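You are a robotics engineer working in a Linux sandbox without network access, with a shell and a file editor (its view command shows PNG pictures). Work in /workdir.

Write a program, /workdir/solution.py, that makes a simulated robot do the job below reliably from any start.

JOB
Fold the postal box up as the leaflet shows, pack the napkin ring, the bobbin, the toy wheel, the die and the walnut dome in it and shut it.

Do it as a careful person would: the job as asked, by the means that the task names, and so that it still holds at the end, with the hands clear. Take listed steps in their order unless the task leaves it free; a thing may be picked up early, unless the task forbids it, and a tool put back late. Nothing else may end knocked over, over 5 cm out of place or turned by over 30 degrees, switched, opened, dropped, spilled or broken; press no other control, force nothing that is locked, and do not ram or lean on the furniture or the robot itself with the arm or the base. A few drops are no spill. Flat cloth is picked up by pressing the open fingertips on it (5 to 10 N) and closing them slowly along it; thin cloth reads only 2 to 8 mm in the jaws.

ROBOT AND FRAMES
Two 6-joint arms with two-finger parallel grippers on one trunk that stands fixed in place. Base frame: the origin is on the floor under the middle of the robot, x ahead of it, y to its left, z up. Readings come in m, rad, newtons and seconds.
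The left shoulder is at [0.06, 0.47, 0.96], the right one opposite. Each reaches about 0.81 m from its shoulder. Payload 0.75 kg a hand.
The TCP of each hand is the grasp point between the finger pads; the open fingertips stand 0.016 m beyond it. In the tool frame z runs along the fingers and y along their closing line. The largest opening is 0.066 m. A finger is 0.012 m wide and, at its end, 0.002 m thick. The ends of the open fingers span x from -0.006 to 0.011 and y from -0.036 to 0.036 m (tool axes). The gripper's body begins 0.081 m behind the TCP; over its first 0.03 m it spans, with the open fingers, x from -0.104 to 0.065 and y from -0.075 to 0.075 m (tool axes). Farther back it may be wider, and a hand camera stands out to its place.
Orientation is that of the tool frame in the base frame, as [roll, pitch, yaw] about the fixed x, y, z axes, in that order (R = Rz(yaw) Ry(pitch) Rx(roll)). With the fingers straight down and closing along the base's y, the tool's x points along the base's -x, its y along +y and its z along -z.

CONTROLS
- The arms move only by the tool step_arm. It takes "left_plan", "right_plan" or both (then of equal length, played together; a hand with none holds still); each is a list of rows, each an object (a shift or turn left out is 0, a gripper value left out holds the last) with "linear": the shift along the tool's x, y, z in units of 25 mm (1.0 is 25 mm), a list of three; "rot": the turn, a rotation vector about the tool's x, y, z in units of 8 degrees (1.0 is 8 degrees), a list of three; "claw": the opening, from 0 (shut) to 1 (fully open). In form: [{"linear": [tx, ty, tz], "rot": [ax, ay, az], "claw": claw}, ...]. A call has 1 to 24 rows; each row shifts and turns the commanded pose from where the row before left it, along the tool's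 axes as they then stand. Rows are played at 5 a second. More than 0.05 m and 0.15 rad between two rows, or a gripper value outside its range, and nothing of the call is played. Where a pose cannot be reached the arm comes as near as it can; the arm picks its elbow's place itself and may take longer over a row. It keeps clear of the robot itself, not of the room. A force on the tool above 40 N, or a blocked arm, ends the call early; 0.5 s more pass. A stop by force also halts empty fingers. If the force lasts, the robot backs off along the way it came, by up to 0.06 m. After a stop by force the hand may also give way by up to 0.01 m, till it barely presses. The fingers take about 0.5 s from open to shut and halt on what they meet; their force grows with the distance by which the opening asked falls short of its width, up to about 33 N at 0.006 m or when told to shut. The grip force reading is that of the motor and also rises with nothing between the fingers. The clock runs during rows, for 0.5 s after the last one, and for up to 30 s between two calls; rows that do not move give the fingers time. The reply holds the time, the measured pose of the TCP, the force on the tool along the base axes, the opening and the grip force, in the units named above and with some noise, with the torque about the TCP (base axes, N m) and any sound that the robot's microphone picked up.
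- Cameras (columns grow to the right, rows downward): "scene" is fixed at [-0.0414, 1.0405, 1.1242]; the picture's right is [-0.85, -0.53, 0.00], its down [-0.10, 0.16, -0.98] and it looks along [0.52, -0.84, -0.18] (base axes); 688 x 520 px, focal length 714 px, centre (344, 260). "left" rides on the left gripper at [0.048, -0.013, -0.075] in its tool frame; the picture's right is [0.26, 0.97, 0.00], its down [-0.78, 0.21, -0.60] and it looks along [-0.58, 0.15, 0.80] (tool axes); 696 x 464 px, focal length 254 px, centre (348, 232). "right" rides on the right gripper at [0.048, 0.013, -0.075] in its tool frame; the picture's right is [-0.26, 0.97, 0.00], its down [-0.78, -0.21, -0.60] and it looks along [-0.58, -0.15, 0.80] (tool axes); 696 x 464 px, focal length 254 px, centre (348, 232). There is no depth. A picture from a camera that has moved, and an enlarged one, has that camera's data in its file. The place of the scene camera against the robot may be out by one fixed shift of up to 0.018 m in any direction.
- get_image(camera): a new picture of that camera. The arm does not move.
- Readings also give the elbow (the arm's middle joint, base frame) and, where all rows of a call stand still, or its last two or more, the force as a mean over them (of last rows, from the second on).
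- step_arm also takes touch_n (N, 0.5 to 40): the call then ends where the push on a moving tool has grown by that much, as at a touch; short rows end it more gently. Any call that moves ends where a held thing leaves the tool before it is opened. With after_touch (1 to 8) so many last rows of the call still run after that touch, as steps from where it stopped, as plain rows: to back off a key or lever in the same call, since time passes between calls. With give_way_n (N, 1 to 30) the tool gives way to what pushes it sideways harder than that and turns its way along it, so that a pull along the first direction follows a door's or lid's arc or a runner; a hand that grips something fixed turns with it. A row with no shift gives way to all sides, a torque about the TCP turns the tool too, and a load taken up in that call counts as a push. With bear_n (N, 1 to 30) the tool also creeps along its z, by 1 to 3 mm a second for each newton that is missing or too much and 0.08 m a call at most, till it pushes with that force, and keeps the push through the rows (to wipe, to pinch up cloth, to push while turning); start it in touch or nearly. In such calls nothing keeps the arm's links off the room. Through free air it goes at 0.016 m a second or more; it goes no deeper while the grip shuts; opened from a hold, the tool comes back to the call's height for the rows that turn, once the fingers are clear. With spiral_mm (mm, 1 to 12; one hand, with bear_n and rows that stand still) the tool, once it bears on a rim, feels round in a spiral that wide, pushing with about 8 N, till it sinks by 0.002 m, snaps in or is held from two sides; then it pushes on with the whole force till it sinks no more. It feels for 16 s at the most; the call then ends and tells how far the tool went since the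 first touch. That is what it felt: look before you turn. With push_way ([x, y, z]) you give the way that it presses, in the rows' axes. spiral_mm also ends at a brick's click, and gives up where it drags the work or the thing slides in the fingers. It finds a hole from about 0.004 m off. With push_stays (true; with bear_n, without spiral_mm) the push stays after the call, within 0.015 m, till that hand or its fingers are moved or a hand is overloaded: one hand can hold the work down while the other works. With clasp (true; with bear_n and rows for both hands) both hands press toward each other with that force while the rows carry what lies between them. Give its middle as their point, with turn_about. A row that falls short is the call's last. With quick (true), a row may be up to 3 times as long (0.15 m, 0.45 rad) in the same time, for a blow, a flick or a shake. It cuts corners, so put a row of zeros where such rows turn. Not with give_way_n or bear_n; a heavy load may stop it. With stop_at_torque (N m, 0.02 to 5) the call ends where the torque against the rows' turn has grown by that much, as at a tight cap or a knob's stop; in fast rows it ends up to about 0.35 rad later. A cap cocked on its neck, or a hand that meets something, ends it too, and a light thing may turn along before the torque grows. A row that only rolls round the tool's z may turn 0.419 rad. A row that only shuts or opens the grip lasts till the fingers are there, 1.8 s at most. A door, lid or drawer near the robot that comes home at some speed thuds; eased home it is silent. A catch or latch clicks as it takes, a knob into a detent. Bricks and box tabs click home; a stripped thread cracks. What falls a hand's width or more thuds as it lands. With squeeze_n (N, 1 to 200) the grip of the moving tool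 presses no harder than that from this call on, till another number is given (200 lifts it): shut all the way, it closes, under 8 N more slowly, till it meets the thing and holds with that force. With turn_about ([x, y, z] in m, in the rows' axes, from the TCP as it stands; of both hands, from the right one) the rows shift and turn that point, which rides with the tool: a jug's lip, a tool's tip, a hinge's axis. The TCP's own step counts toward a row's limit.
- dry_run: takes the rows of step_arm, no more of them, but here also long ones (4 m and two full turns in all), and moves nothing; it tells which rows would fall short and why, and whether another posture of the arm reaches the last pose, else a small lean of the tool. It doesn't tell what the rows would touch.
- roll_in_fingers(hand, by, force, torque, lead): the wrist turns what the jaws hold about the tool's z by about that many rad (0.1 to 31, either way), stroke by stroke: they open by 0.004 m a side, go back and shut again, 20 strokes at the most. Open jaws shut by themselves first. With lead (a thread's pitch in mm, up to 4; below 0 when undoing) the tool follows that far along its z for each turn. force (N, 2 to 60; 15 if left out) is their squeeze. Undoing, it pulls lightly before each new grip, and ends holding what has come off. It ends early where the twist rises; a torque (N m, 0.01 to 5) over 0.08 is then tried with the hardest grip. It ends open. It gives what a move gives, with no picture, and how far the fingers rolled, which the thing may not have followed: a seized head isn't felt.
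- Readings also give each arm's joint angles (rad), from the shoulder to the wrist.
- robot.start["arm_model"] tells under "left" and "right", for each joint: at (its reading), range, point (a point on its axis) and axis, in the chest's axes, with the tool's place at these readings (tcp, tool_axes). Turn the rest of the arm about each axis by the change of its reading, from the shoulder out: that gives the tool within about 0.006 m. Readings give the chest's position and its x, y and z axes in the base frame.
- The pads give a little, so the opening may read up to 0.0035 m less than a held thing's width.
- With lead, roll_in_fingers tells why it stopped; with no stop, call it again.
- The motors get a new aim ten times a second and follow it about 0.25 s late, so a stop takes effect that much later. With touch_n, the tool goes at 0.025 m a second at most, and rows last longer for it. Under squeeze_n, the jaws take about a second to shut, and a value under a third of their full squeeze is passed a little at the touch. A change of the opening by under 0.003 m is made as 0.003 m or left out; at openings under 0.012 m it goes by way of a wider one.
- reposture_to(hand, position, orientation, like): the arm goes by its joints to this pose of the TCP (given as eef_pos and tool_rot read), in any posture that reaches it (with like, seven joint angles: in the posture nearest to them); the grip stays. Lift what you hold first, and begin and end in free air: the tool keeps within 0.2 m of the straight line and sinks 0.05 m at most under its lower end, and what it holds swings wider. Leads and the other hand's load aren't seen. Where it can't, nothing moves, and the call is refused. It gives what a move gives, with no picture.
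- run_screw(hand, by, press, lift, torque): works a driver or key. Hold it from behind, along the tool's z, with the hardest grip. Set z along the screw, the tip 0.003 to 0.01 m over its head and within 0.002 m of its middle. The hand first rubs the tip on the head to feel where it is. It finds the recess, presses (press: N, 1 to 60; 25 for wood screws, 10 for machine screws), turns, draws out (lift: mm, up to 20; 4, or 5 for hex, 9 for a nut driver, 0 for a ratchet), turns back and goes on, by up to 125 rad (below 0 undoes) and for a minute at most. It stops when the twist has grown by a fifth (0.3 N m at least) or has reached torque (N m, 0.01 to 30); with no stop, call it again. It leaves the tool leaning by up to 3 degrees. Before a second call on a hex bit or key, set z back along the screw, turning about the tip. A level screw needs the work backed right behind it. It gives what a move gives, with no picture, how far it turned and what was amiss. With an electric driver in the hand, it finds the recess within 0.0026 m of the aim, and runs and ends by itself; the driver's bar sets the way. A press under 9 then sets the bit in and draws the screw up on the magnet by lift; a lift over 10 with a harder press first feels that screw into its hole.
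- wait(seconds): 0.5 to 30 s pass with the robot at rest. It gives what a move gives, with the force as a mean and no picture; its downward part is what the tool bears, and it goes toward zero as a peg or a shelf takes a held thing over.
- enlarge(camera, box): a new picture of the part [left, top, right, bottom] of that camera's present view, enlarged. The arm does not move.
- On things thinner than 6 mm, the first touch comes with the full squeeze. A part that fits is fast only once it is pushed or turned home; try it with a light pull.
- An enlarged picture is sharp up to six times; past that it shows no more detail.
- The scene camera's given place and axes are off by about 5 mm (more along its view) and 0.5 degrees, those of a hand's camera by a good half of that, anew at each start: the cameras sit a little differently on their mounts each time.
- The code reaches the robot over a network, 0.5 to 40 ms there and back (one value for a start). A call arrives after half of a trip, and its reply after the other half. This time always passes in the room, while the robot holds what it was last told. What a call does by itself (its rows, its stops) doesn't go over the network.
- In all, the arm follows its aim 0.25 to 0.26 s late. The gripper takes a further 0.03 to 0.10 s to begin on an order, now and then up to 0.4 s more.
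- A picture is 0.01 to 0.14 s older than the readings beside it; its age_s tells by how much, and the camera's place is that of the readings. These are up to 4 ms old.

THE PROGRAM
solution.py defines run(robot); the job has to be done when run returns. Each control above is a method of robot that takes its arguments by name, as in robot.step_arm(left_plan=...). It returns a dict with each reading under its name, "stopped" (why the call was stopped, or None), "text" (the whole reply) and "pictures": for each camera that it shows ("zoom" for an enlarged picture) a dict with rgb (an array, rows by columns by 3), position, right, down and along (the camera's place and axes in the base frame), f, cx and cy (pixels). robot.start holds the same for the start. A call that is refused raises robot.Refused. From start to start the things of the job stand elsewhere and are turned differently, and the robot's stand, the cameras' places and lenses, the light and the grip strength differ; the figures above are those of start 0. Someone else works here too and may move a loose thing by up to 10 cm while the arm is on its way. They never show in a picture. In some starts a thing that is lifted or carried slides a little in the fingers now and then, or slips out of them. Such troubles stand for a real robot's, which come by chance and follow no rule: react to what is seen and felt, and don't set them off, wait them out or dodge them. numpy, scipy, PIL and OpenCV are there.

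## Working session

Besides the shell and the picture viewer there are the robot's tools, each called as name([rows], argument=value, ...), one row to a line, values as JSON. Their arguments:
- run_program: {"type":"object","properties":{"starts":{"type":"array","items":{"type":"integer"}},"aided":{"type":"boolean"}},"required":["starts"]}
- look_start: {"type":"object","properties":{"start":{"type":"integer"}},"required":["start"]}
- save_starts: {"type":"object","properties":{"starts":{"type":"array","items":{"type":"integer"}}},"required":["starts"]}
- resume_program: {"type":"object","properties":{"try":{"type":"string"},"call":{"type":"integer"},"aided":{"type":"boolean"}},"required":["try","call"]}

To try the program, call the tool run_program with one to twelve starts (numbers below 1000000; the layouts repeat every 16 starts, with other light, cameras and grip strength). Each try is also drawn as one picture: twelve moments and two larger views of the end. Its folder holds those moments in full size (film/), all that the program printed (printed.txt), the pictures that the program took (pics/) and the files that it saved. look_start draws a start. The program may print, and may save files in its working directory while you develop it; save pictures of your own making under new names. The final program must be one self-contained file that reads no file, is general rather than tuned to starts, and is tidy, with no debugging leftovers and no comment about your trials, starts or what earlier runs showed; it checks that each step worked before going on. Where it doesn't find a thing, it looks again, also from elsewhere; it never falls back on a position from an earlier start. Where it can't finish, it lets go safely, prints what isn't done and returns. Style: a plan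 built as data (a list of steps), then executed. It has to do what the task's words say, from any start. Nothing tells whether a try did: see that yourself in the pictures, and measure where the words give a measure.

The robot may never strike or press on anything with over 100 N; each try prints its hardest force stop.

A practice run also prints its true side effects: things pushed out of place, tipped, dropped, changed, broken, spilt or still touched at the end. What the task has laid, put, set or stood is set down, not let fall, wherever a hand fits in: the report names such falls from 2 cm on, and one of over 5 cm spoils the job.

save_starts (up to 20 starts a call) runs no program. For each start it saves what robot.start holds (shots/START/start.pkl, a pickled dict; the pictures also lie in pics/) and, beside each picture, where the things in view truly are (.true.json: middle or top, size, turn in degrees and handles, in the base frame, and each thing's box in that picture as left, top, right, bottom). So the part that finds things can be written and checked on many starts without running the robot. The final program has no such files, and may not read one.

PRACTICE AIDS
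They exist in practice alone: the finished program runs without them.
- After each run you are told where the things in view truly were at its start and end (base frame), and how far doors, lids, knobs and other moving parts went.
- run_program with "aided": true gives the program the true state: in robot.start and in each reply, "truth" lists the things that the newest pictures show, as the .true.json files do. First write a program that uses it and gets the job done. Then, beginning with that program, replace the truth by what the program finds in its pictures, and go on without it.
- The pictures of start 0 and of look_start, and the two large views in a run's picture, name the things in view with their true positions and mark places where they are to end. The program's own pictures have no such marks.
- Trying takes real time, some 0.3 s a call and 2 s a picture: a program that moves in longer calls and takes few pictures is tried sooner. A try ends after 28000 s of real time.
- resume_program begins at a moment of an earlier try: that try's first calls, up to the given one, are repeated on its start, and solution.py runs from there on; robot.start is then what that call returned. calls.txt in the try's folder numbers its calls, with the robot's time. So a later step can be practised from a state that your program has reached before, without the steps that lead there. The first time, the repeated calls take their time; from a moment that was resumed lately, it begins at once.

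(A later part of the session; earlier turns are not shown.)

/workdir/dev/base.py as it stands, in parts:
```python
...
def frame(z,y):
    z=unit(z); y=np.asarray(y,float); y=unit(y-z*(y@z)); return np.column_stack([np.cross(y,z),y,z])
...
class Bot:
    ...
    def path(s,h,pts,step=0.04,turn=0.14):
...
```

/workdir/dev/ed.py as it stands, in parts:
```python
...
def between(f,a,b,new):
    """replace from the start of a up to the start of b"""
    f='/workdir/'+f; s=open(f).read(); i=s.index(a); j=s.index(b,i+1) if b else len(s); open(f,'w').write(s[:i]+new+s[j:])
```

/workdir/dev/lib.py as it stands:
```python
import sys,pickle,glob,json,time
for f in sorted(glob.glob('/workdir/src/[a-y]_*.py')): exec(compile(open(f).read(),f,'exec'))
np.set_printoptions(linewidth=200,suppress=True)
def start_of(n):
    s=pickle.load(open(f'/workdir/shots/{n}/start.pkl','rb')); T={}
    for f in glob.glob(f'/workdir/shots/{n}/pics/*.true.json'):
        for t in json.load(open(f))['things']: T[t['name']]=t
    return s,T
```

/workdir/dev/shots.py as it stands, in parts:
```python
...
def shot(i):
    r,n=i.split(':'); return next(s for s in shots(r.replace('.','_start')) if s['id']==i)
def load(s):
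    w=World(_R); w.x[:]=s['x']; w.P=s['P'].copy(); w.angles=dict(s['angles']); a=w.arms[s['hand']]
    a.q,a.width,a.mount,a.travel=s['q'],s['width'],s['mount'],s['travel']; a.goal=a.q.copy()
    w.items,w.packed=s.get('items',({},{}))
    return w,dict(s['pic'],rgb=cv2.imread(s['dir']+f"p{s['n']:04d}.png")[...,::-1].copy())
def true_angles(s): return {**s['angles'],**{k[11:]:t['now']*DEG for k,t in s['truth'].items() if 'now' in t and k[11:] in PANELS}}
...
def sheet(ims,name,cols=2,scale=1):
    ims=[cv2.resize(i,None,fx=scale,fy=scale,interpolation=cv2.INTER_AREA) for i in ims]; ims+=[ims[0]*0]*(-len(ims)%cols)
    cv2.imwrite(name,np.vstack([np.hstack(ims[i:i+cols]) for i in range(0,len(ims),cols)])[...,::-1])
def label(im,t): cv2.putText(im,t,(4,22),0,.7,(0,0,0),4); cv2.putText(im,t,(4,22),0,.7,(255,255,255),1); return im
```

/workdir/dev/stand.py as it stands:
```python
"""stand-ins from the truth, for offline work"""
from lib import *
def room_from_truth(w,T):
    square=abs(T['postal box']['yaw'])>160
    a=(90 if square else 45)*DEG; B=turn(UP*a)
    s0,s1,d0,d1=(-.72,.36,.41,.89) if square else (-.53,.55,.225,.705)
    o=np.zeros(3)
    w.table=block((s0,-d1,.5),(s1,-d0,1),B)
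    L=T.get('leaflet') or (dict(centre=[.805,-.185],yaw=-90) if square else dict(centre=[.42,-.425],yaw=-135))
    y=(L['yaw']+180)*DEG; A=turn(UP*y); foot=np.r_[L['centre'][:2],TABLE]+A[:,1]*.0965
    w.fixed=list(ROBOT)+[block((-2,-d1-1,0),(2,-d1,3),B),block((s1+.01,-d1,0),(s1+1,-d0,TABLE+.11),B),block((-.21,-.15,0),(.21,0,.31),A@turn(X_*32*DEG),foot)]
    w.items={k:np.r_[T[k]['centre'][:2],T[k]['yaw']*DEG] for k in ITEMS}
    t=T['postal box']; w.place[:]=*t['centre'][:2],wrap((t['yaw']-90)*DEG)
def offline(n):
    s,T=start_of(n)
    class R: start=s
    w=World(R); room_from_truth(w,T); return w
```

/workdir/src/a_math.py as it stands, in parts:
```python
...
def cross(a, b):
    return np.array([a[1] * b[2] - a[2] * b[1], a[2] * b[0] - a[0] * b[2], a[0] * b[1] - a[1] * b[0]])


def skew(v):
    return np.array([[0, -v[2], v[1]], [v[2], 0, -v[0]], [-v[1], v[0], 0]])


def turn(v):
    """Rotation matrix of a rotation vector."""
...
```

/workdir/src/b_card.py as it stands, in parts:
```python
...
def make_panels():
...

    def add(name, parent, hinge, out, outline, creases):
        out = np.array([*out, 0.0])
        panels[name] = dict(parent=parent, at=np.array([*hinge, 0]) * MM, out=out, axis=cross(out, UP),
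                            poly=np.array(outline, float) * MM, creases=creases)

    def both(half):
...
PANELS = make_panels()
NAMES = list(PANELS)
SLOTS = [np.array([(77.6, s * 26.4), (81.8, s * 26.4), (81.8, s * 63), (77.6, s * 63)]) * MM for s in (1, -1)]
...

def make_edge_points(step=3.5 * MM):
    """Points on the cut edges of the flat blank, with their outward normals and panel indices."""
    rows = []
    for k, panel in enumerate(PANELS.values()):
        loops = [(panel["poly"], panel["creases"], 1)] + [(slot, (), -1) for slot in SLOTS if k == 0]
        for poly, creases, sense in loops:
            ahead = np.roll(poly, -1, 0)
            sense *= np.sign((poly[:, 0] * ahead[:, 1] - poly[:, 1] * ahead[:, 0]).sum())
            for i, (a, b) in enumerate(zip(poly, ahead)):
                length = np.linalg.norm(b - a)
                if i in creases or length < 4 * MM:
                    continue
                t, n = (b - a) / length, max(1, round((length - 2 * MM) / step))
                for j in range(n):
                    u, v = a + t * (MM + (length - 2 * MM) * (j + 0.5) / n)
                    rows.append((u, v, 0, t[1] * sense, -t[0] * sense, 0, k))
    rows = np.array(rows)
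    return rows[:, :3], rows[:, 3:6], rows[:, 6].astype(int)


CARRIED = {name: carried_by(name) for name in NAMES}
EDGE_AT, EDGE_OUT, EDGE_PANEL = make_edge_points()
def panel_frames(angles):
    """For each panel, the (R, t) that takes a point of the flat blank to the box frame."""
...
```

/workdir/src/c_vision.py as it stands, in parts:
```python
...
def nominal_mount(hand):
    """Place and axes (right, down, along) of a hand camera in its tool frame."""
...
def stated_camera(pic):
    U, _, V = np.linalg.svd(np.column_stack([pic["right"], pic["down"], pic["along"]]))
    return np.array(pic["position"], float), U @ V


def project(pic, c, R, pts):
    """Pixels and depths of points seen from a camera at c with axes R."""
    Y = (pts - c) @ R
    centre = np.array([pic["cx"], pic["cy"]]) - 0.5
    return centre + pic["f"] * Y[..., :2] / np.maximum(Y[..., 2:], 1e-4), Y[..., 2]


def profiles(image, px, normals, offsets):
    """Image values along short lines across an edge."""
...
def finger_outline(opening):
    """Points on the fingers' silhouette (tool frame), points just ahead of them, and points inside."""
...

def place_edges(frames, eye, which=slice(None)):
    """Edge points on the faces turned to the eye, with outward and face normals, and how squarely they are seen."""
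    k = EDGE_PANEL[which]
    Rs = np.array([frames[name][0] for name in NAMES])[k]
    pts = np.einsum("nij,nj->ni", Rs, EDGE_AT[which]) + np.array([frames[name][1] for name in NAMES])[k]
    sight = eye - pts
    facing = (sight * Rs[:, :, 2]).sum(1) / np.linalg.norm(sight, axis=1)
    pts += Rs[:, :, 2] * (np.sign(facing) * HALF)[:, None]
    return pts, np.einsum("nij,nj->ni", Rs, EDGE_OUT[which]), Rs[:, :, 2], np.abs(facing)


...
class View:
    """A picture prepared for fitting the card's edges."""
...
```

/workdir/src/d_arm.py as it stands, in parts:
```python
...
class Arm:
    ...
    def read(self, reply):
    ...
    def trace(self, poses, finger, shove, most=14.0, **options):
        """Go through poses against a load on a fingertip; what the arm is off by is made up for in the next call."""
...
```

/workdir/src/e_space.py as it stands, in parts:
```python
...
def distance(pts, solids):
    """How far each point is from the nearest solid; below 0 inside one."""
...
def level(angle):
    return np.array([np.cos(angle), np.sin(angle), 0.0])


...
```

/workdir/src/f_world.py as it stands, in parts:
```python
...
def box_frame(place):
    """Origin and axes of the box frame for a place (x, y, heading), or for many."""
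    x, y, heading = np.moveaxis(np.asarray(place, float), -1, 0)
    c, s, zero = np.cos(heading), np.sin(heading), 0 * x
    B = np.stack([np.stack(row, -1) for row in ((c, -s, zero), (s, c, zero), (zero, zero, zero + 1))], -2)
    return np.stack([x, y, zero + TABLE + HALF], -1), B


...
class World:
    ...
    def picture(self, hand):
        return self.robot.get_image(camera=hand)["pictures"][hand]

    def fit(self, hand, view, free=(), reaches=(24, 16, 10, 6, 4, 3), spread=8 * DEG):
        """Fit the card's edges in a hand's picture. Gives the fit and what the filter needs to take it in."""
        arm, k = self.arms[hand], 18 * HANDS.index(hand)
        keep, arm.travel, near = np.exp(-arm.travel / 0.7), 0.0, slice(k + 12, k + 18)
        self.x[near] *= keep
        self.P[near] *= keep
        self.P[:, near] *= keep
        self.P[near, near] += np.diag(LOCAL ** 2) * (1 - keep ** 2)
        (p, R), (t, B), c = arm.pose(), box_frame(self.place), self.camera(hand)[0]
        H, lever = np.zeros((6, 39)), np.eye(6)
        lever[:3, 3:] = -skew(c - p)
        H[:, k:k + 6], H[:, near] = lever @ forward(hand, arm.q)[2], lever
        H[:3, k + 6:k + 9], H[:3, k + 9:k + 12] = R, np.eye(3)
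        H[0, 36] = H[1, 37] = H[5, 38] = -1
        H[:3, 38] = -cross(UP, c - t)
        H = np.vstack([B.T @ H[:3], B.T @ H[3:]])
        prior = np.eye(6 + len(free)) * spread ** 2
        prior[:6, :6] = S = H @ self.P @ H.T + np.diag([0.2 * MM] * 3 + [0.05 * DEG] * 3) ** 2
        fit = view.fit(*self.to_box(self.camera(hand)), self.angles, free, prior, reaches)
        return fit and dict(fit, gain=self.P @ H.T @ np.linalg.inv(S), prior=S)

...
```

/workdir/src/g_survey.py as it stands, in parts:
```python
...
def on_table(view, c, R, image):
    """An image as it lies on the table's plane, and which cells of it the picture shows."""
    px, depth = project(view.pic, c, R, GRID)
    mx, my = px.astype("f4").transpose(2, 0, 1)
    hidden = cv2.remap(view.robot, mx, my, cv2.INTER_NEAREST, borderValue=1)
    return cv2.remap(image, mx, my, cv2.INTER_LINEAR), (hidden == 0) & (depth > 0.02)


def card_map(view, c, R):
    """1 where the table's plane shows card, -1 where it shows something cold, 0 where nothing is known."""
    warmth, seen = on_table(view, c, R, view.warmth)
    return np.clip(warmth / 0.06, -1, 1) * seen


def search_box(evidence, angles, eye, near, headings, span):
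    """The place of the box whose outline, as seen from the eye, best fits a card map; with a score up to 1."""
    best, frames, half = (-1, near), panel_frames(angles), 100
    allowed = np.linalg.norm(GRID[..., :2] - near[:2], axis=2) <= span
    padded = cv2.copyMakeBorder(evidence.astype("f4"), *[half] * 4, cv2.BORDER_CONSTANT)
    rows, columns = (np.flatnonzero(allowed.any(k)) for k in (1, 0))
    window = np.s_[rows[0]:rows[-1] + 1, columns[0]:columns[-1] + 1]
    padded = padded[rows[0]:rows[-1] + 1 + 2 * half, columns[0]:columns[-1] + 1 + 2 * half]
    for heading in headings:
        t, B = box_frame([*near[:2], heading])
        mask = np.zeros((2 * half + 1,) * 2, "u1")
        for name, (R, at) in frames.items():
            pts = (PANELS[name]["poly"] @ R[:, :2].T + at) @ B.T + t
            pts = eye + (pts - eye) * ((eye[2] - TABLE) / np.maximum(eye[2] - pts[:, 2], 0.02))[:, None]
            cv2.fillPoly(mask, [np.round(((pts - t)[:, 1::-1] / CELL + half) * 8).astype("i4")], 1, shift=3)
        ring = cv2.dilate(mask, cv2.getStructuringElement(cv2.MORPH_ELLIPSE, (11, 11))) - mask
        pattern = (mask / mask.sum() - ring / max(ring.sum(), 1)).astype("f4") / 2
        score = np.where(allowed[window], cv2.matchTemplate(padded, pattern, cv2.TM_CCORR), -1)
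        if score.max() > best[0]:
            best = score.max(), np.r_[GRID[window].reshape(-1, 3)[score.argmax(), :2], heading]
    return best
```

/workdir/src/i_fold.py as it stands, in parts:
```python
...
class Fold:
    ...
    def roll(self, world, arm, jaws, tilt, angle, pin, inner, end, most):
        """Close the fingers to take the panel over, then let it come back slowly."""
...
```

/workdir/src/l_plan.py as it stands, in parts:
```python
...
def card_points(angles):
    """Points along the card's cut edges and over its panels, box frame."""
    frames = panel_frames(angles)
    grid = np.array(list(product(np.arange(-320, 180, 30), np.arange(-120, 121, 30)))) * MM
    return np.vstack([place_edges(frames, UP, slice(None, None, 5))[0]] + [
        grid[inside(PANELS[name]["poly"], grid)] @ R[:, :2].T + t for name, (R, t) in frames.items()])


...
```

View /tmp/a.png

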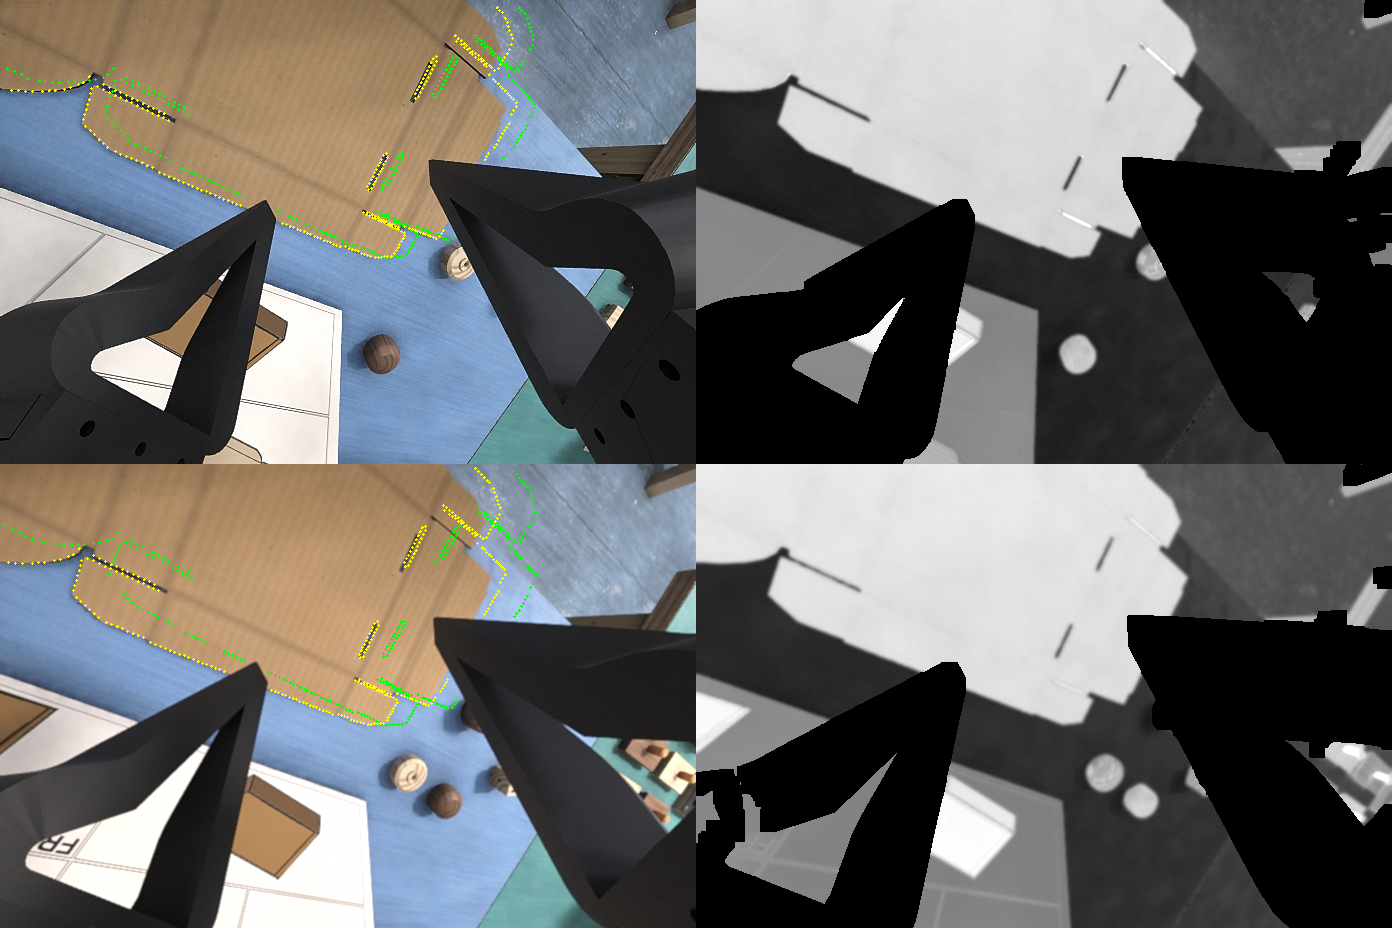

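```bash
cd /workdir; cat > /tmp/t.py <<'E'
import sys; sys.path.insert(0,'/workdir/dev')
from shots import *
ims=[]
for i in ('086.5:541','086.6:529','086.2:349','085.3:981','085.3:976','085.3:1099'):
    s=shot(i); w,pic=load(s); v=View(pic)
    ims.append(label(pic['rgb'].copy(),i))
    g=cv2.applyColorMap(np.clip(128+v.warmth*600,0,255).astype('u1'),cv2.COLORMAP_JET)[...,::-1]
    ims.append(g*(1-v.robot).astype('u1')[...,None])
sheet(ims,'/tmp/a.png',4,.55)
E
python /tmp/t.py
```

```text
(no output)
```

View /tmp/a.png

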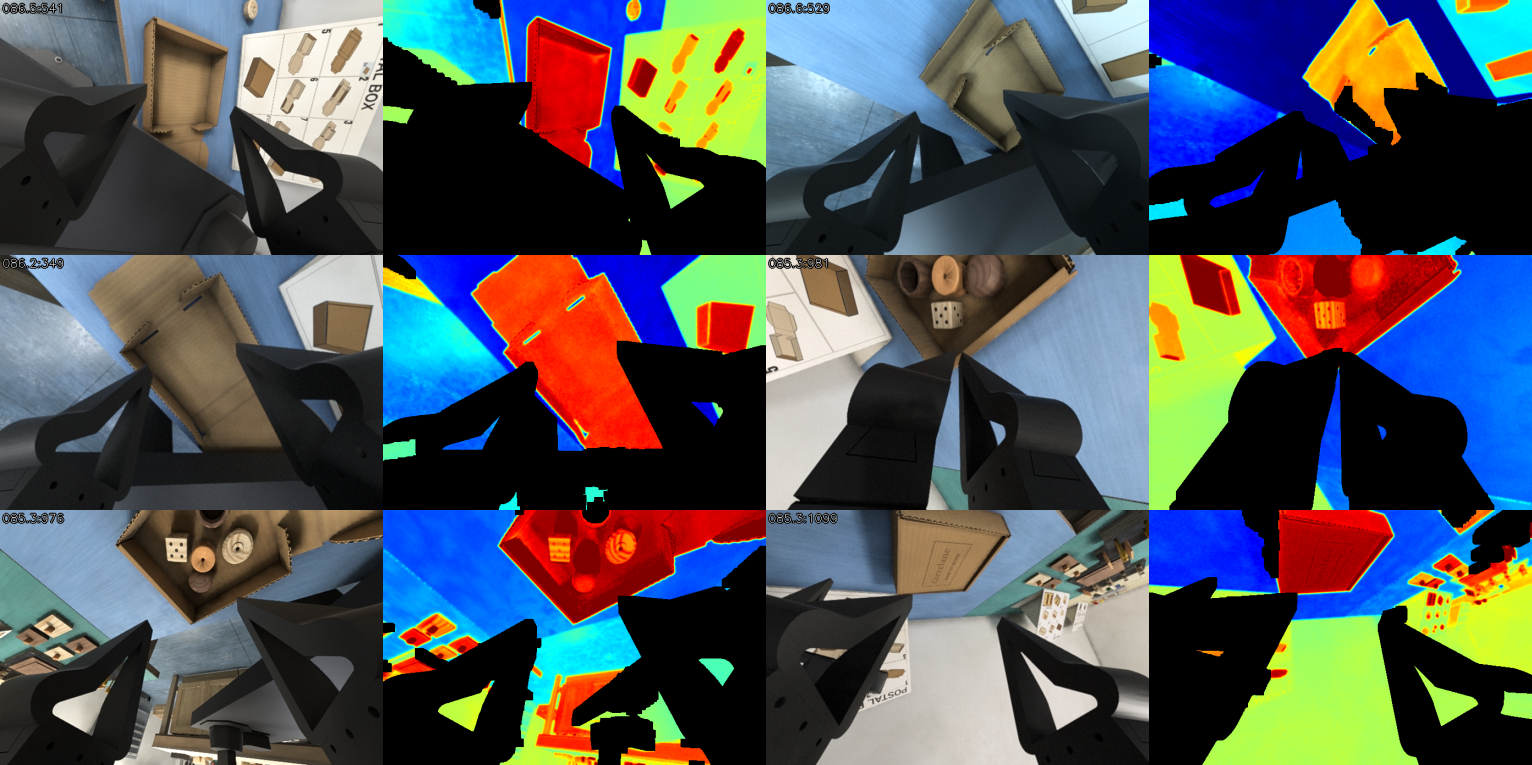

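```bash
cd /workdir; cat > /tmp/t.py <<'E'
import sys; sys.path.insert(0,'/workdir/dev')
from shots import *
from scipy.ndimage import gaussian_filter1d
for n in range(16):
    s,T=start_of(n); out=[]
    for h in ('left','right','scene'):
        pic=s['pictures'][h]; rgb=cv2.GaussianBlur(pic['rgb'].astype('f4'),(0,0),1.5); x=np.log((rgb[...,0]+4)/(rgb[...,2]+4)); b=rgb.mean(2)
        c,R=stated_camera(pic); t=T['postal box']; tt,B=box_frame([*t['centre'][:2],(t['yaw']-90)*DEG])
        def at(P):
            px,d=project(pic,c,R,P); k=(px>0).all(1)&(px<np.array(x.shape[::-1])-1).all(1)&(d>0); px=px[k].astype(int); k=b[px[:,1],px[:,0]]>60
            return (np.median(x[px[k,1],px[k,0]]),np.median(b[px[k,1],px[k,0]])) if k.sum()>3 else (np.nan,0)
        g=np.array([(u,v,0) for u in np.arange(-.06,.16,.01) for v in np.arange(-.06,.07,.01)])
        card=at(tt+g@B.T); table=at(np.vstack([np.r_[T[k]['centre'][:2],TABLE]+.045*np.array([level(a) for a in range(12)]) for k in ITEMS]))
        f=''
        if h!='scene':
            c0,R0=nominal_mount(h); px=project(pic,c0,R0,finger_outline(.066)[2][[0,-1]])[0].astype(int)
            m=np.zeros(x.shape,bool); m[380:,:120]=m[380:,-60:]=True; m&=b<70
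            f=f'fing {np.median(x[m]):.2f} {np.median(b[m]):.0f}'
        out.append(f'{h[0]} card {card[0]:.2f} {card[1]:.0f} tab {table[0]:.2f} {table[1]:.0f} {f}')
    print(n,' | '.join(out))
E
python /tmp/t.py
```

```text
0 l card nan 0 tab nan 0 fing 0.06 27 | r card 0.47 167 tab -0.41 167 fing 0.03 42 | s card 0.49 149 tab -0.44 145 
1 l card nan 0 tab nan 0 fing 0.08 46 | r card 0.38 130 tab -0.47 152 fing -0.10 23 | s card 0.35 141 tab -0.55 156 
2 l card 0.38 137 tab -0.52 165 fing -0.09 31 | r card 0.41 109 tab -0.47 122 fing -0.08 23 | s card 0.41 118 tab -0.53 150 
3 l card 0.55 123 tab -0.41 143 fing 0.09 27 | r card 0.55 123 tab -0.34 130 fing 0.10 21 | s card 0.53 99 tab -0.45 120 
4 l card 0.39 110 tab -0.57 132 fing -0.07 23 | r card 0.47 88 tab -0.45 115 fing -0.04 15 | s card 0.46 92 tab -0.53 115 
5 l card 0.48 163 tab -0.36 203 fing 0.04 35 | r card 0.55 111 tab -0.36 137 fing 0.07 23 | s card 0.47 139 tab -0.44 180 
6 l card 0.50 135 tab -0.38 167 fing 0.05 29 | r card 0.27 114 tab -0.63 146 fing -0.30 24 | s card 0.50 119 tab -0.46 150 
7 l card 0.43 149 tab -0.46 170 fing -0.02 27 | r card 0.48 113 tab -0.40 140 fing -0.01 24 | s card 0.45 116 tab -0.51 134 
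8 l card 0.45 129 tab -0.45 145 fing 0.02 23 | r card 0.37 141 tab -0.36 153 fing 0.05 28 | s card 0.53 125 tab -0.40 145 
9 l card 0.30 131 tab -0.62 162 fing -0.18 29 | r card 0.31 89 tab -0.62 106 fing -0.23 16 | s card 0.35 116 tab -0.61 138 
10 l card 0.35 153 tab -0.47 171 fing -0.08 32 | r card 0.35 131 tab -0.53 142 fing -0.11 24 | s card 0.35 136 tab -0.56 156 
11 l card 0.51 146 tab -0.38 163 fing 0.09 32 | r card 0.44 144 tab -0.46 155 fing -0.07 26 | s card 0.53 156 tab -0.37 174 
12 l card 0.43 149 tab -0.49 172 fing -0.03 33 | r card 0.42 113 tab -0.49 135 fing -0.09 23 | s card 0.45 124 tab -0.52 139 
13 l card 0.47 110 tab -0.49 142 fing 0.00 23 | r card 0.46 115 tab -0.44 161 fing -0.02 23 | s card 0.39 102 tab -0.59 126 
14 l card 0.58 162 tab -0.32 158 fing 0.17 35 | r card 0.40 156 tab -0.50 149 fing -0.05 37 | s card 0.52 130 tab -0.43 124 
15 l card 0.51 129 tab -0.40 144 fing 0.09 24 | r card 0.46 172 tab -0.35 205 fing -0.02 41 | s card 0.55 119 tab -0.33 141 
```

```bash
cd /workdir; cp -r src /tmp/src_before_vision; cat > /tmp/e.py <<'E'
import sys; sys.path.insert(0,'/workdir/dev'); from ed import *
f='src/b_card.py'
sub(f,'''    def add(name, parent, hinge, out, outline, creases):
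        out = np.array([*out, 0.0])
        panels[name] = dict(parent=parent, at=np.array([*hinge, 0]) * MM, out=out, axis=cross(out, UP),
                            poly=np.array(outline, float) * MM, creases=creases)
''','''    def add(name, parent, hinge, out, outline):
        out, poly = np.array([*out, 0.0]), np.array(outline, float) * MM
        panels[name] = dict(parent=parent, at=np.array([*hinge, 0]) * MM, out=out, axis=cross(out, UP), poly=poly,
                            slab=np.array([(*corner, z) for corner in poly for z in (-HALF, HALF)]))
''')
import re
s=open('/workdir/'+f).read(); s=re.sub(r', \{[0-9, ]+\}\)',')',s); open('/workdir/'+f,'w').write(s)
between(f,'def make_edge_points(','CARRIED =','''def make_edge_points(step=3.5 * MM):
    """Points on the panels' outlines in the flat blank, with their outward normals and panel indices."""
    rows = []
    for k, panel in enumerate(PANELS.values()):
        for poly, sense in [(panel["poly"], 1)] + [(slot, -1) for slot in SLOTS if k == 0]:
            ahead = np.roll(poly, -1, 0)
            sense *= np.sign((poly[:, 0] * ahead[:, 1] - poly[:, 1] * ahead[:, 0]).sum())
            for a, b in zip(poly, ahead):
                length = np.linalg.norm(b - a)
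                t, n = (b - a) / length, round((length - 2 * MM) / step)
                for j in range(n):
                    u, v = a + t * (MM + (length - 2 * MM) * (j + 0.5) / n)
                    rows.append((u, v, 0, t[1] * sense, -t[0] * sense, 0, k))
    rows = np.array(rows)
    return rows[:, :3], rows[:, 3:6], rows[:, 6].astype(int)


''')
open('/workdir/'+f,'a').write('''

def edge_points(angles, which=slice(None)):
    """Points on the panels' outlines in the box frame, with the outlines' outward normals and the panels' normals."""
    Rs, ts = (np.array(part)[EDGE_PANEL[which]] for part in zip(*panel_frames(angles).values()))
    return np.einsum("nij,nj->ni", Rs, EDGE_AT[which]) + ts, np.einsum("nij,nj->ni", Rs, EDGE_OUT[which]), Rs[:, :, 2]
''')
f='src/c_vision.py'
between(f,'def place_edges(',None,'''def ramp(x, low, high):
    return np.clip((x - low) / (high - low), 0, 1)


def warmth_of(rgb):
    """Red against blue with the camera's cast taken out: the card is near 0.45, grey 0 and the table -0.45."""
    warmth = np.log((rgb[..., 0] + 4) / (rgb[..., 2] + 4))
    counts = np.histogram(warmth[rgb.mean(2) > 50], 170, (-0.85, 0.85))[0]
    counts = np.convolve(counts, np.hanning(17), "same") + 100
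    return warmth - np.float32(np.argmax(counts[15:60] * counts[105:150]) * 0.01 - 0.245)


def opened(mask, size):
    return cv2.morphologyEx(mask.astype("u1"), cv2.MORPH_OPEN, np.ones((size, size), "u1"))


class View:
    """A picture prepared for fitting the card's silhouette. Cameras are given in the box frame."""

    def __init__(self, pic):
        self.pic, self.size = pic, np.array(pic["rgb"].shape[1::-1])
        rgb = cv2.GaussianBlur(pic["rgb"].astype("f4"), (0, 0), 1)
        self.warmth, self.light = warmth_of(rgb), rgb.mean(2)
        noise = 6 / np.maximum(self.light, 6)
        warm = ramp(self.warmth - noise, 0.1, 0.22)
        cold = np.maximum(ramp(-self.warmth - noise, 0.04, 0.16), ramp(self.light, 110, 135) * (1 - warm))
        self.hidden = cv2.dilate(opened(warm + cold < 0.4, 5), np.ones((7, 7), "u1")).astype("f4")
        self.evidence = (warm - cold) * (1 - self.hidden)       # 1 for card and wood, -1 for ground, 0 for the robot

    def mask(self, c, R, angles, scale, panels=range(len(NAMES))):
        """The card's silhouette, in a picture of so many times the size."""
        def drawn(pts):
            px = np.clip((project(self.pic, c, R, pts)[0] + 0.5) * scale - 0.5, -2e4, 2e4)
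            return cv2.convexHull(np.round(px * 16).astype("i4"))

        mask, frames = np.zeros((self.size[::-1] * scale).astype(int), "u1"), panel_frames(angles)
        for k in panels:
            E, t = frames[NAMES[k]]
            pts = PANELS[NAMES[k]]["slab"] @ E.T + t
            depth = (pts - c) @ R[:, 2] - 0.015
            if depth.min() < 0:
                i, j = np.nonzero((depth > 0)[:, None] & (depth < 0))
                pts = np.vstack([pts[depth > 0], pts[i] + (pts[j] - pts[i]) * (depth[i] / (depth[i] - depth[j]))[:, None]])
            if len(pts):
                cv2.fillConvexPoly(mask, drawn(pts), 1, shift=4)
            for slot in SLOTS if k == 0 and depth.min() > 0 else ():
                cv2.fillConvexPoly(mask, drawn(np.c_[slot, np.full(4, HALF)]), 0, shift=4)
        return mask

    def rim(self, c, R, angles, i):
        """Edge points on the face that lies outermost in the picture, with their outward normals there."""
        pts, out, face = edge_points(angles, i)
        across = np.cross(np.cross(face, out), pts - c)
        across *= np.sign((across * out).sum(1) + 1e-12)[:, None]
        return pts, face * np.sign((across * face).sum(1))[:, None] * HALF, across

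    def outline(self, c, R, angles, clear=1.0, every=1, scale=2):
        """The silhouette's points in sight, free of card for so many pixels: indices, offsets and normals."""
        pts, side, across = self.rim(c, R, angles, slice(None, None, every))
        i = np.tile(np.arange(len(EDGE_AT))[::every], 2)
        pts, side, across = np.r_[pts, pts], np.r_[side, -side], np.r_[across, -across]
        px, depth = project(self.pic, c, R, pts + side)
        n = (across @ R)[:, :2]
        n /= np.linalg.norm(n, axis=1)[:, None] + 1e-12
        k = np.flatnonzero((depth > 0.02) & (px > 4).all(1) & (px < self.size - 5).all(1))
        k, mask = k[self.hidden[px[k, 1].astype(int), px[k, 0].astype(int)] == 0], self.mask(c, R, angles, scale)
        for off in {1.6 / scale, max(clear, 1.6 / scale), max(clear / 2, 1.6 / scale)}:
            x, y = np.clip((px[k] + n[k] * off + 0.5) * scale, 0, self.size * scale - 1).astype(int).T
            k = k[mask[y, x] == 0]
        return i[k], side[k], n[k]

    def slopes(self, c, R, angles, free, i, side, n):
        """Silhouette points, their pixels, and how these move outwards with the camera's pose and the free angles."""
        pts, frames = edge_points(angles, i)[0] + side, panel_frames(angles)
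        px, depth = project(self.pic, c, R, pts)
        slope = np.c_[n, -(n * ((pts - c) @ R)[:, :2]).sum(1) / depth] * (self.pic["f"] / depth)[:, None] @ R.T
        twist = np.cross(pts, slope)
        columns = [-slope, -np.cross(pts - c, slope)]
        for name in free:
            (E, t), panel = frames[name], PANELS[name]
            at, axis = E @ panel["at"] + t, E @ panel["axis"]
            columns.append(((twist @ axis - slope @ cross(axis, at)) * np.isin(EDGE_PANEL[i], CARRIED[name]))[:, None])
        return pts, px, np.hstack(columns)

    def doubt(self, c, R, angles, free, screens):
        """How uncertain a picture from there would leave the free angles and the box's place, in degrees and mm."""
        pts, _, J = self.slopes(c, R, angles, free, *self.outline(c, R, angles, 5, 3, 0.5))
        sights = c + (pts - c)[:, None] * np.linspace(0.3, 0.95, 8)[:, None]
        J = J[distance(sights, screens).min(1) > 0.004] * 0.3 * np.r_[[MM] * 3, [DEG] * (3 + len(free))]
        cov = np.linalg.inv(J.T @ J + np.diag(np.r_[8, 8, 2, 0.4, 0.4, 3, [10] * len(free)] ** -2.0))
        lever = np.c_[np.eye(3), skew(c) * DEG / MM]
        return np.sqrt(np.trace(cov[6:, 6:])) + 0.5 * np.sqrt(np.trace(lever @ cov[:6, :6] @ lever.T))

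    def scan(self, c, R, angles, names):
        """The angles of these panels at which the card covers most of what looks like card."""
        moving = sorted({k for name in names for k in CARRIED[name]})
        still = self.mask(c, R, angles, 0.5, [k for k in range(len(NAMES)) if k not in moving])
        gain = cv2.resize(self.evidence, still.shape[::-1], interpolation=cv2.INTER_AREA) * (1 - still)
        believed = np.array([angles[name] for name in names])

        def score(values):
            mask = self.mask(c, R, {**angles, **dict(zip(names, values))}, 0.5, moving)
            return cv2.mean(gain, mask)[0] * cv2.countNonZero(mask) - 0.8 * np.abs(values - believed).sum() / DEG

        def span(name, step):
            return np.arange(-28 if "ear" in name else 0, 99 if name.endswith(("t wall", "k wall", "lid")) else 127, step) * DEG

        best = max([believed, *np.array(list(product(*(span(name, 5 * len(names) - 1) for name in names))))], key=score)
        for k, name in enumerate(names * (len(names) > 1)):
            best = max([best, *(np.r_[best[:k], a, best[k + 1:]] for a in span(name, 4))], key=score)
        return {**angles, **dict(zip(names, best))}

    def steps(self, px, n, reach):
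        """Where, along each normal, the card ends, and how clearly."""
        offsets = np.arange(-reach - 2, reach + 2.1, 0.5)
        values = profiles(self.warmth, px, n, offsets)
        offsets, row = offsets[3:-3], np.arange(len(px))
        drop = (values[:, :-6] - values[:, 6:]) * (values[:, :-6] > 0.1) * (profiles(self.hidden, px, n, offsets) < 0.5)
        j = (np.minimum(drop, 0.3) * np.exp(-0.5 * (offsets / reach) ** 2)).argmax(1)
        for _ in range(8):
            on, back = (drop[row, np.clip(j + d, 0, len(offsets) - 1)] > drop[row, j] for d in (1, -1))
            j = j + on - (back & ~on)
        near = np.clip(j[:, None] + np.arange(-3, 4), 0, len(offsets) - 1)
        weight = np.maximum(drop[row[:, None], near] - 0.6 * drop[row, j][:, None], 1e-9)
        return (offsets[near] * weight).sum(1) / weight.sum(1), ramp(drop[row, j], 0.1, 0.25)

    def fit(self, c, R, angles, prior, reaches):
        """Refine the camera's pose and all angles; prior is their covariance."""
        angles, x, info = dict(angles), np.zeros(len(prior)), np.linalg.inv(prior)
        for reach in reaches:
            i, side, n = self.outline(c, R, angles, reach / 3)
            if len(i) < 8:
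                return None
            px = self.slopes(c, R, angles, (), i, side, n)[1]
            offsets, trust = self.steps(px, n, reach)
            edge = px + n * offsets[:, None]
            for k in range(4):
                pts, px, J = self.slopes(c, R, angles, NAMES[1:], i, side, n)
                miss, blur = ((edge - px) * n).sum(1), 0.7 + 0.6 * MM * self.pic["f"] / ((pts - c) @ R[:, 2])
                weight = trust / (1 + (miss / np.maximum(reach / (1 + k), blur)) ** 2) ** 2 / (blur + reach / 4) ** 2
                normal = J.T @ (J * weight[:, None]) + info
                d = np.linalg.solve(normal, J.T @ (weight * miss) - info @ x)
                x, c, R = x + d, c + d[:3], turn(d[3:6]) @ R
                angles = {name: angles[name] + change for name, change in zip(NAMES[1:], d[6:])}
        good = (np.abs(miss) < 1.3 * blur) & (trust > 0.3)
        return dict(c=c, R=R, angles=angles, x=x, cov=np.linalg.inv(normal), good=good.mean(), count=len(good))
''')
f='src/f_world.py'
sub(f,'''    def fit(self, hand, view, free=(), reaches=(24, 16, 10, 6, 4, 3), spread=8 * DEG):
        """Fit the card's edges in a hand's picture. Gives the fit and what the filter needs to take it in."""''',
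'''    def spreads(self, free, spread):
        """How far each panel may be from where it is believed to be."""
        loose, up = {k for name in free for k in CARRIED[name]}, lambda name: abs(self.angles.get(name, 0)) > 4 * DEG
        return np.array([spread if name in free else 4 if "ear" in name and (k in loose or up(PANELS[name]["parent"])) else
                         1.2 if k in loose or up(name) else 0.4 for k, name in enumerate(NAMES)][1:]) * DEG

    def fit(self, hand, view, free=(), spread=8, reaches=(40, 24, 14, 8, 5, 3, 3)):
        """Fit the card's silhouette in a hand's picture. Gives the fit and what the filter needs to take it in."""''')
sub(f,"prior = np.eye(6 + len(free)) * spread ** 2","prior = np.diag(np.r_[np.zeros(6), self.spreads(free, spread)] ** 2)")
sub(f,"self.angles, free, prior, reaches)","self.angles, prior, reaches)")
sub('src/l_plan.py',"place_edges(frames, UP, slice(None, None, 5))[0]","edge_points(angles, slice(None, None, 6))[0]")
sub('src/g_survey.py',"view.robot","view.hidden")
between('src/g_survey.py','def card_map(','def search_box(','')
E
python /tmp/e.py; cat >> dev/shots.py <<'E'
def overlay(view,c,R,angles,im=None,col=(255,255,0)):
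    im=view.pic['rgb'].copy() if im is None else im
    px=view.slopes(c,R,angles,(),*view.outline(c,R,angles))[1]
    for p in px: cv2.circle(im,tuple(map(int,(p*4).round())),4,col,-1,shift=2)
    return im
def evid(v): return np.dstack([(128+127*v.evidence).astype('u1')]*3)
E
cat > /tmp/t.py <<'E'
import sys; sys.path.insert(0,'/workdir/dev')
from shots import *
ims=[]
for i in ('086.7:3','086.8:3','086.5:541','086.6:529','086.2:349','085.3:981','085.3:976','085.3:1099'):
    s=shot(i); w,pic=load(s); w.angles=true_angles(s); t0=time.time(); v=View(pic); t1=time.time(); f=w.fit(s['hand'],v)
    print(i,round(t1-t0,2),round(time.time()-t1,2),f['good'],f['count'],(f['x']/np.r_[[MM]*3,[DEG]*18]).round(1))
    ims.append(label(overlay(v,f['c'],f['R'],f['angles']),i)); ims.append(evid(v))
sheet(ims,'/tmp/a.png',4,.6)
E
python /tmp/t.py
```

```text
Traceback (most recent call last):
  File "/tmp/t.py", line 6, in <module>
    print(i,round(t1-t0,2),round(time.time()-t1,2),f['good'],f['count'],(f['x']/np.r_[[MM]*3,[DEG]*18]).round(1))
                                                                         ~~~~~~^~~~~~~~~~~~~~~~~~~~~~~
ValueError: operands could not be broadcast together with shapes (20,) (21,) 
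```

View /tmp/a.png

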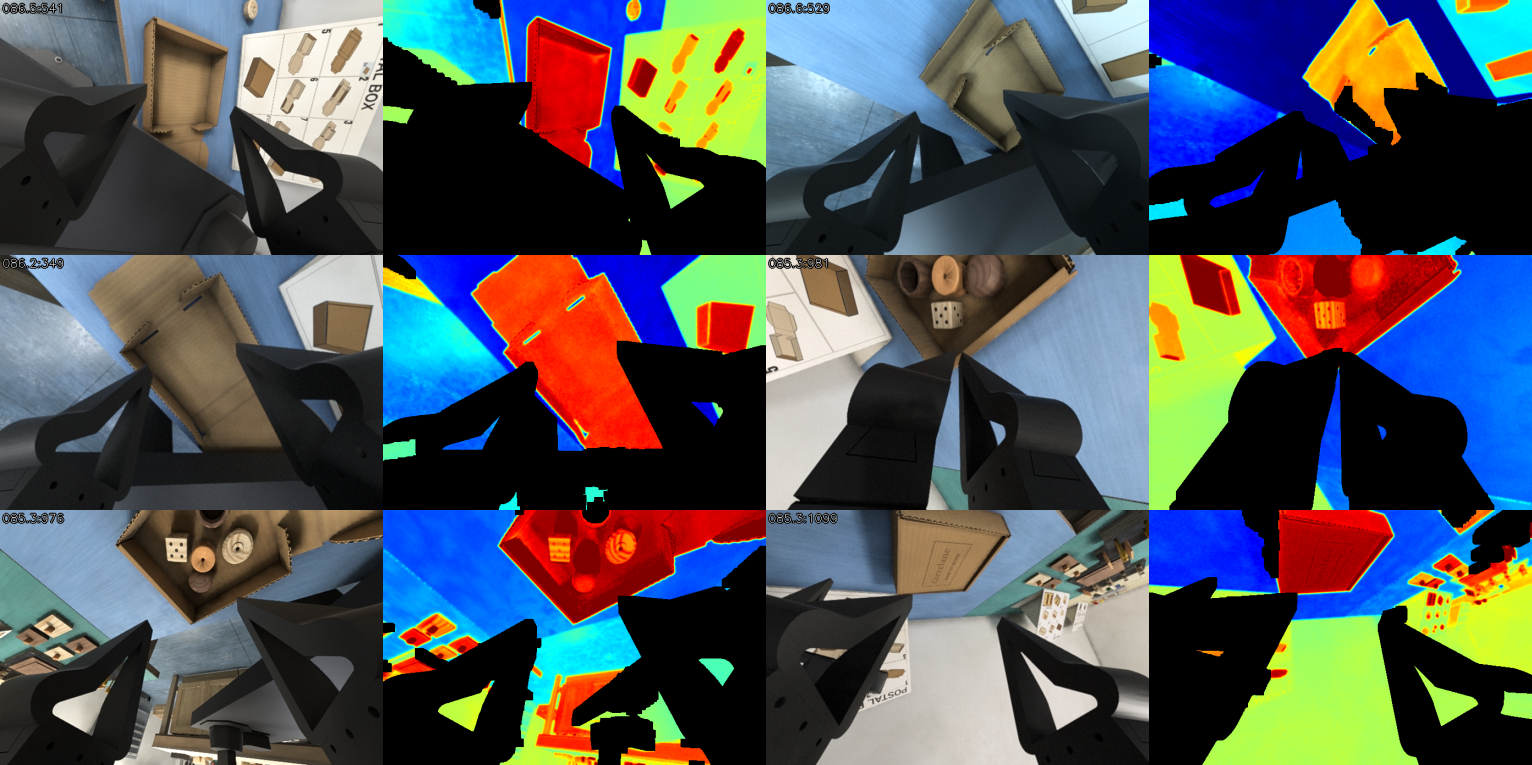

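```bash
cd /workdir; sed -i 's/\[DEG\]\*18\]).round(1)/[DEG]*17]).round(1)[:6]/' /tmp/t.py; python /tmp/t.py
```

```text
086.7:3 0.02 0.06 0.8980392156862745 255 [-3.9 -3.8  4.3  3.2 -3.1 -1.1]
086.8:3 0.02 0.05 0.7547892720306514 261 [-1.3  1.3  9.2  3.6 -4.2 -2.3]
086.5:541 0.01 0.05 1.0 207 [-6.5  0.2  0.4 -0.2 -0.1  0.8]
086.6:529 0.02 0.05 0.9417989417989417 189 [ 6.2  1.8  0.6 -0.1 -0.   0.4]
086.2:349 0.02 0.06 0.9797979797979798 198 [ 0.5 -1.4  0.6 -0.  -0.  -0.2]
085.3:981 0.02 0.06 0.9587628865979382 97 [ 0.1  0.5  0.3 -0.   0.1  0.3]
085.3:976 0.02 0.07 0.9827586206896551 174 [ 2.7 -0.5  0.4 -0.  -0.1 -0.1]
085.3:1099 0.02 0.07 1.0 195 [ 4.9  8.1  1.  -0.4 -0.1 -2.7]
```

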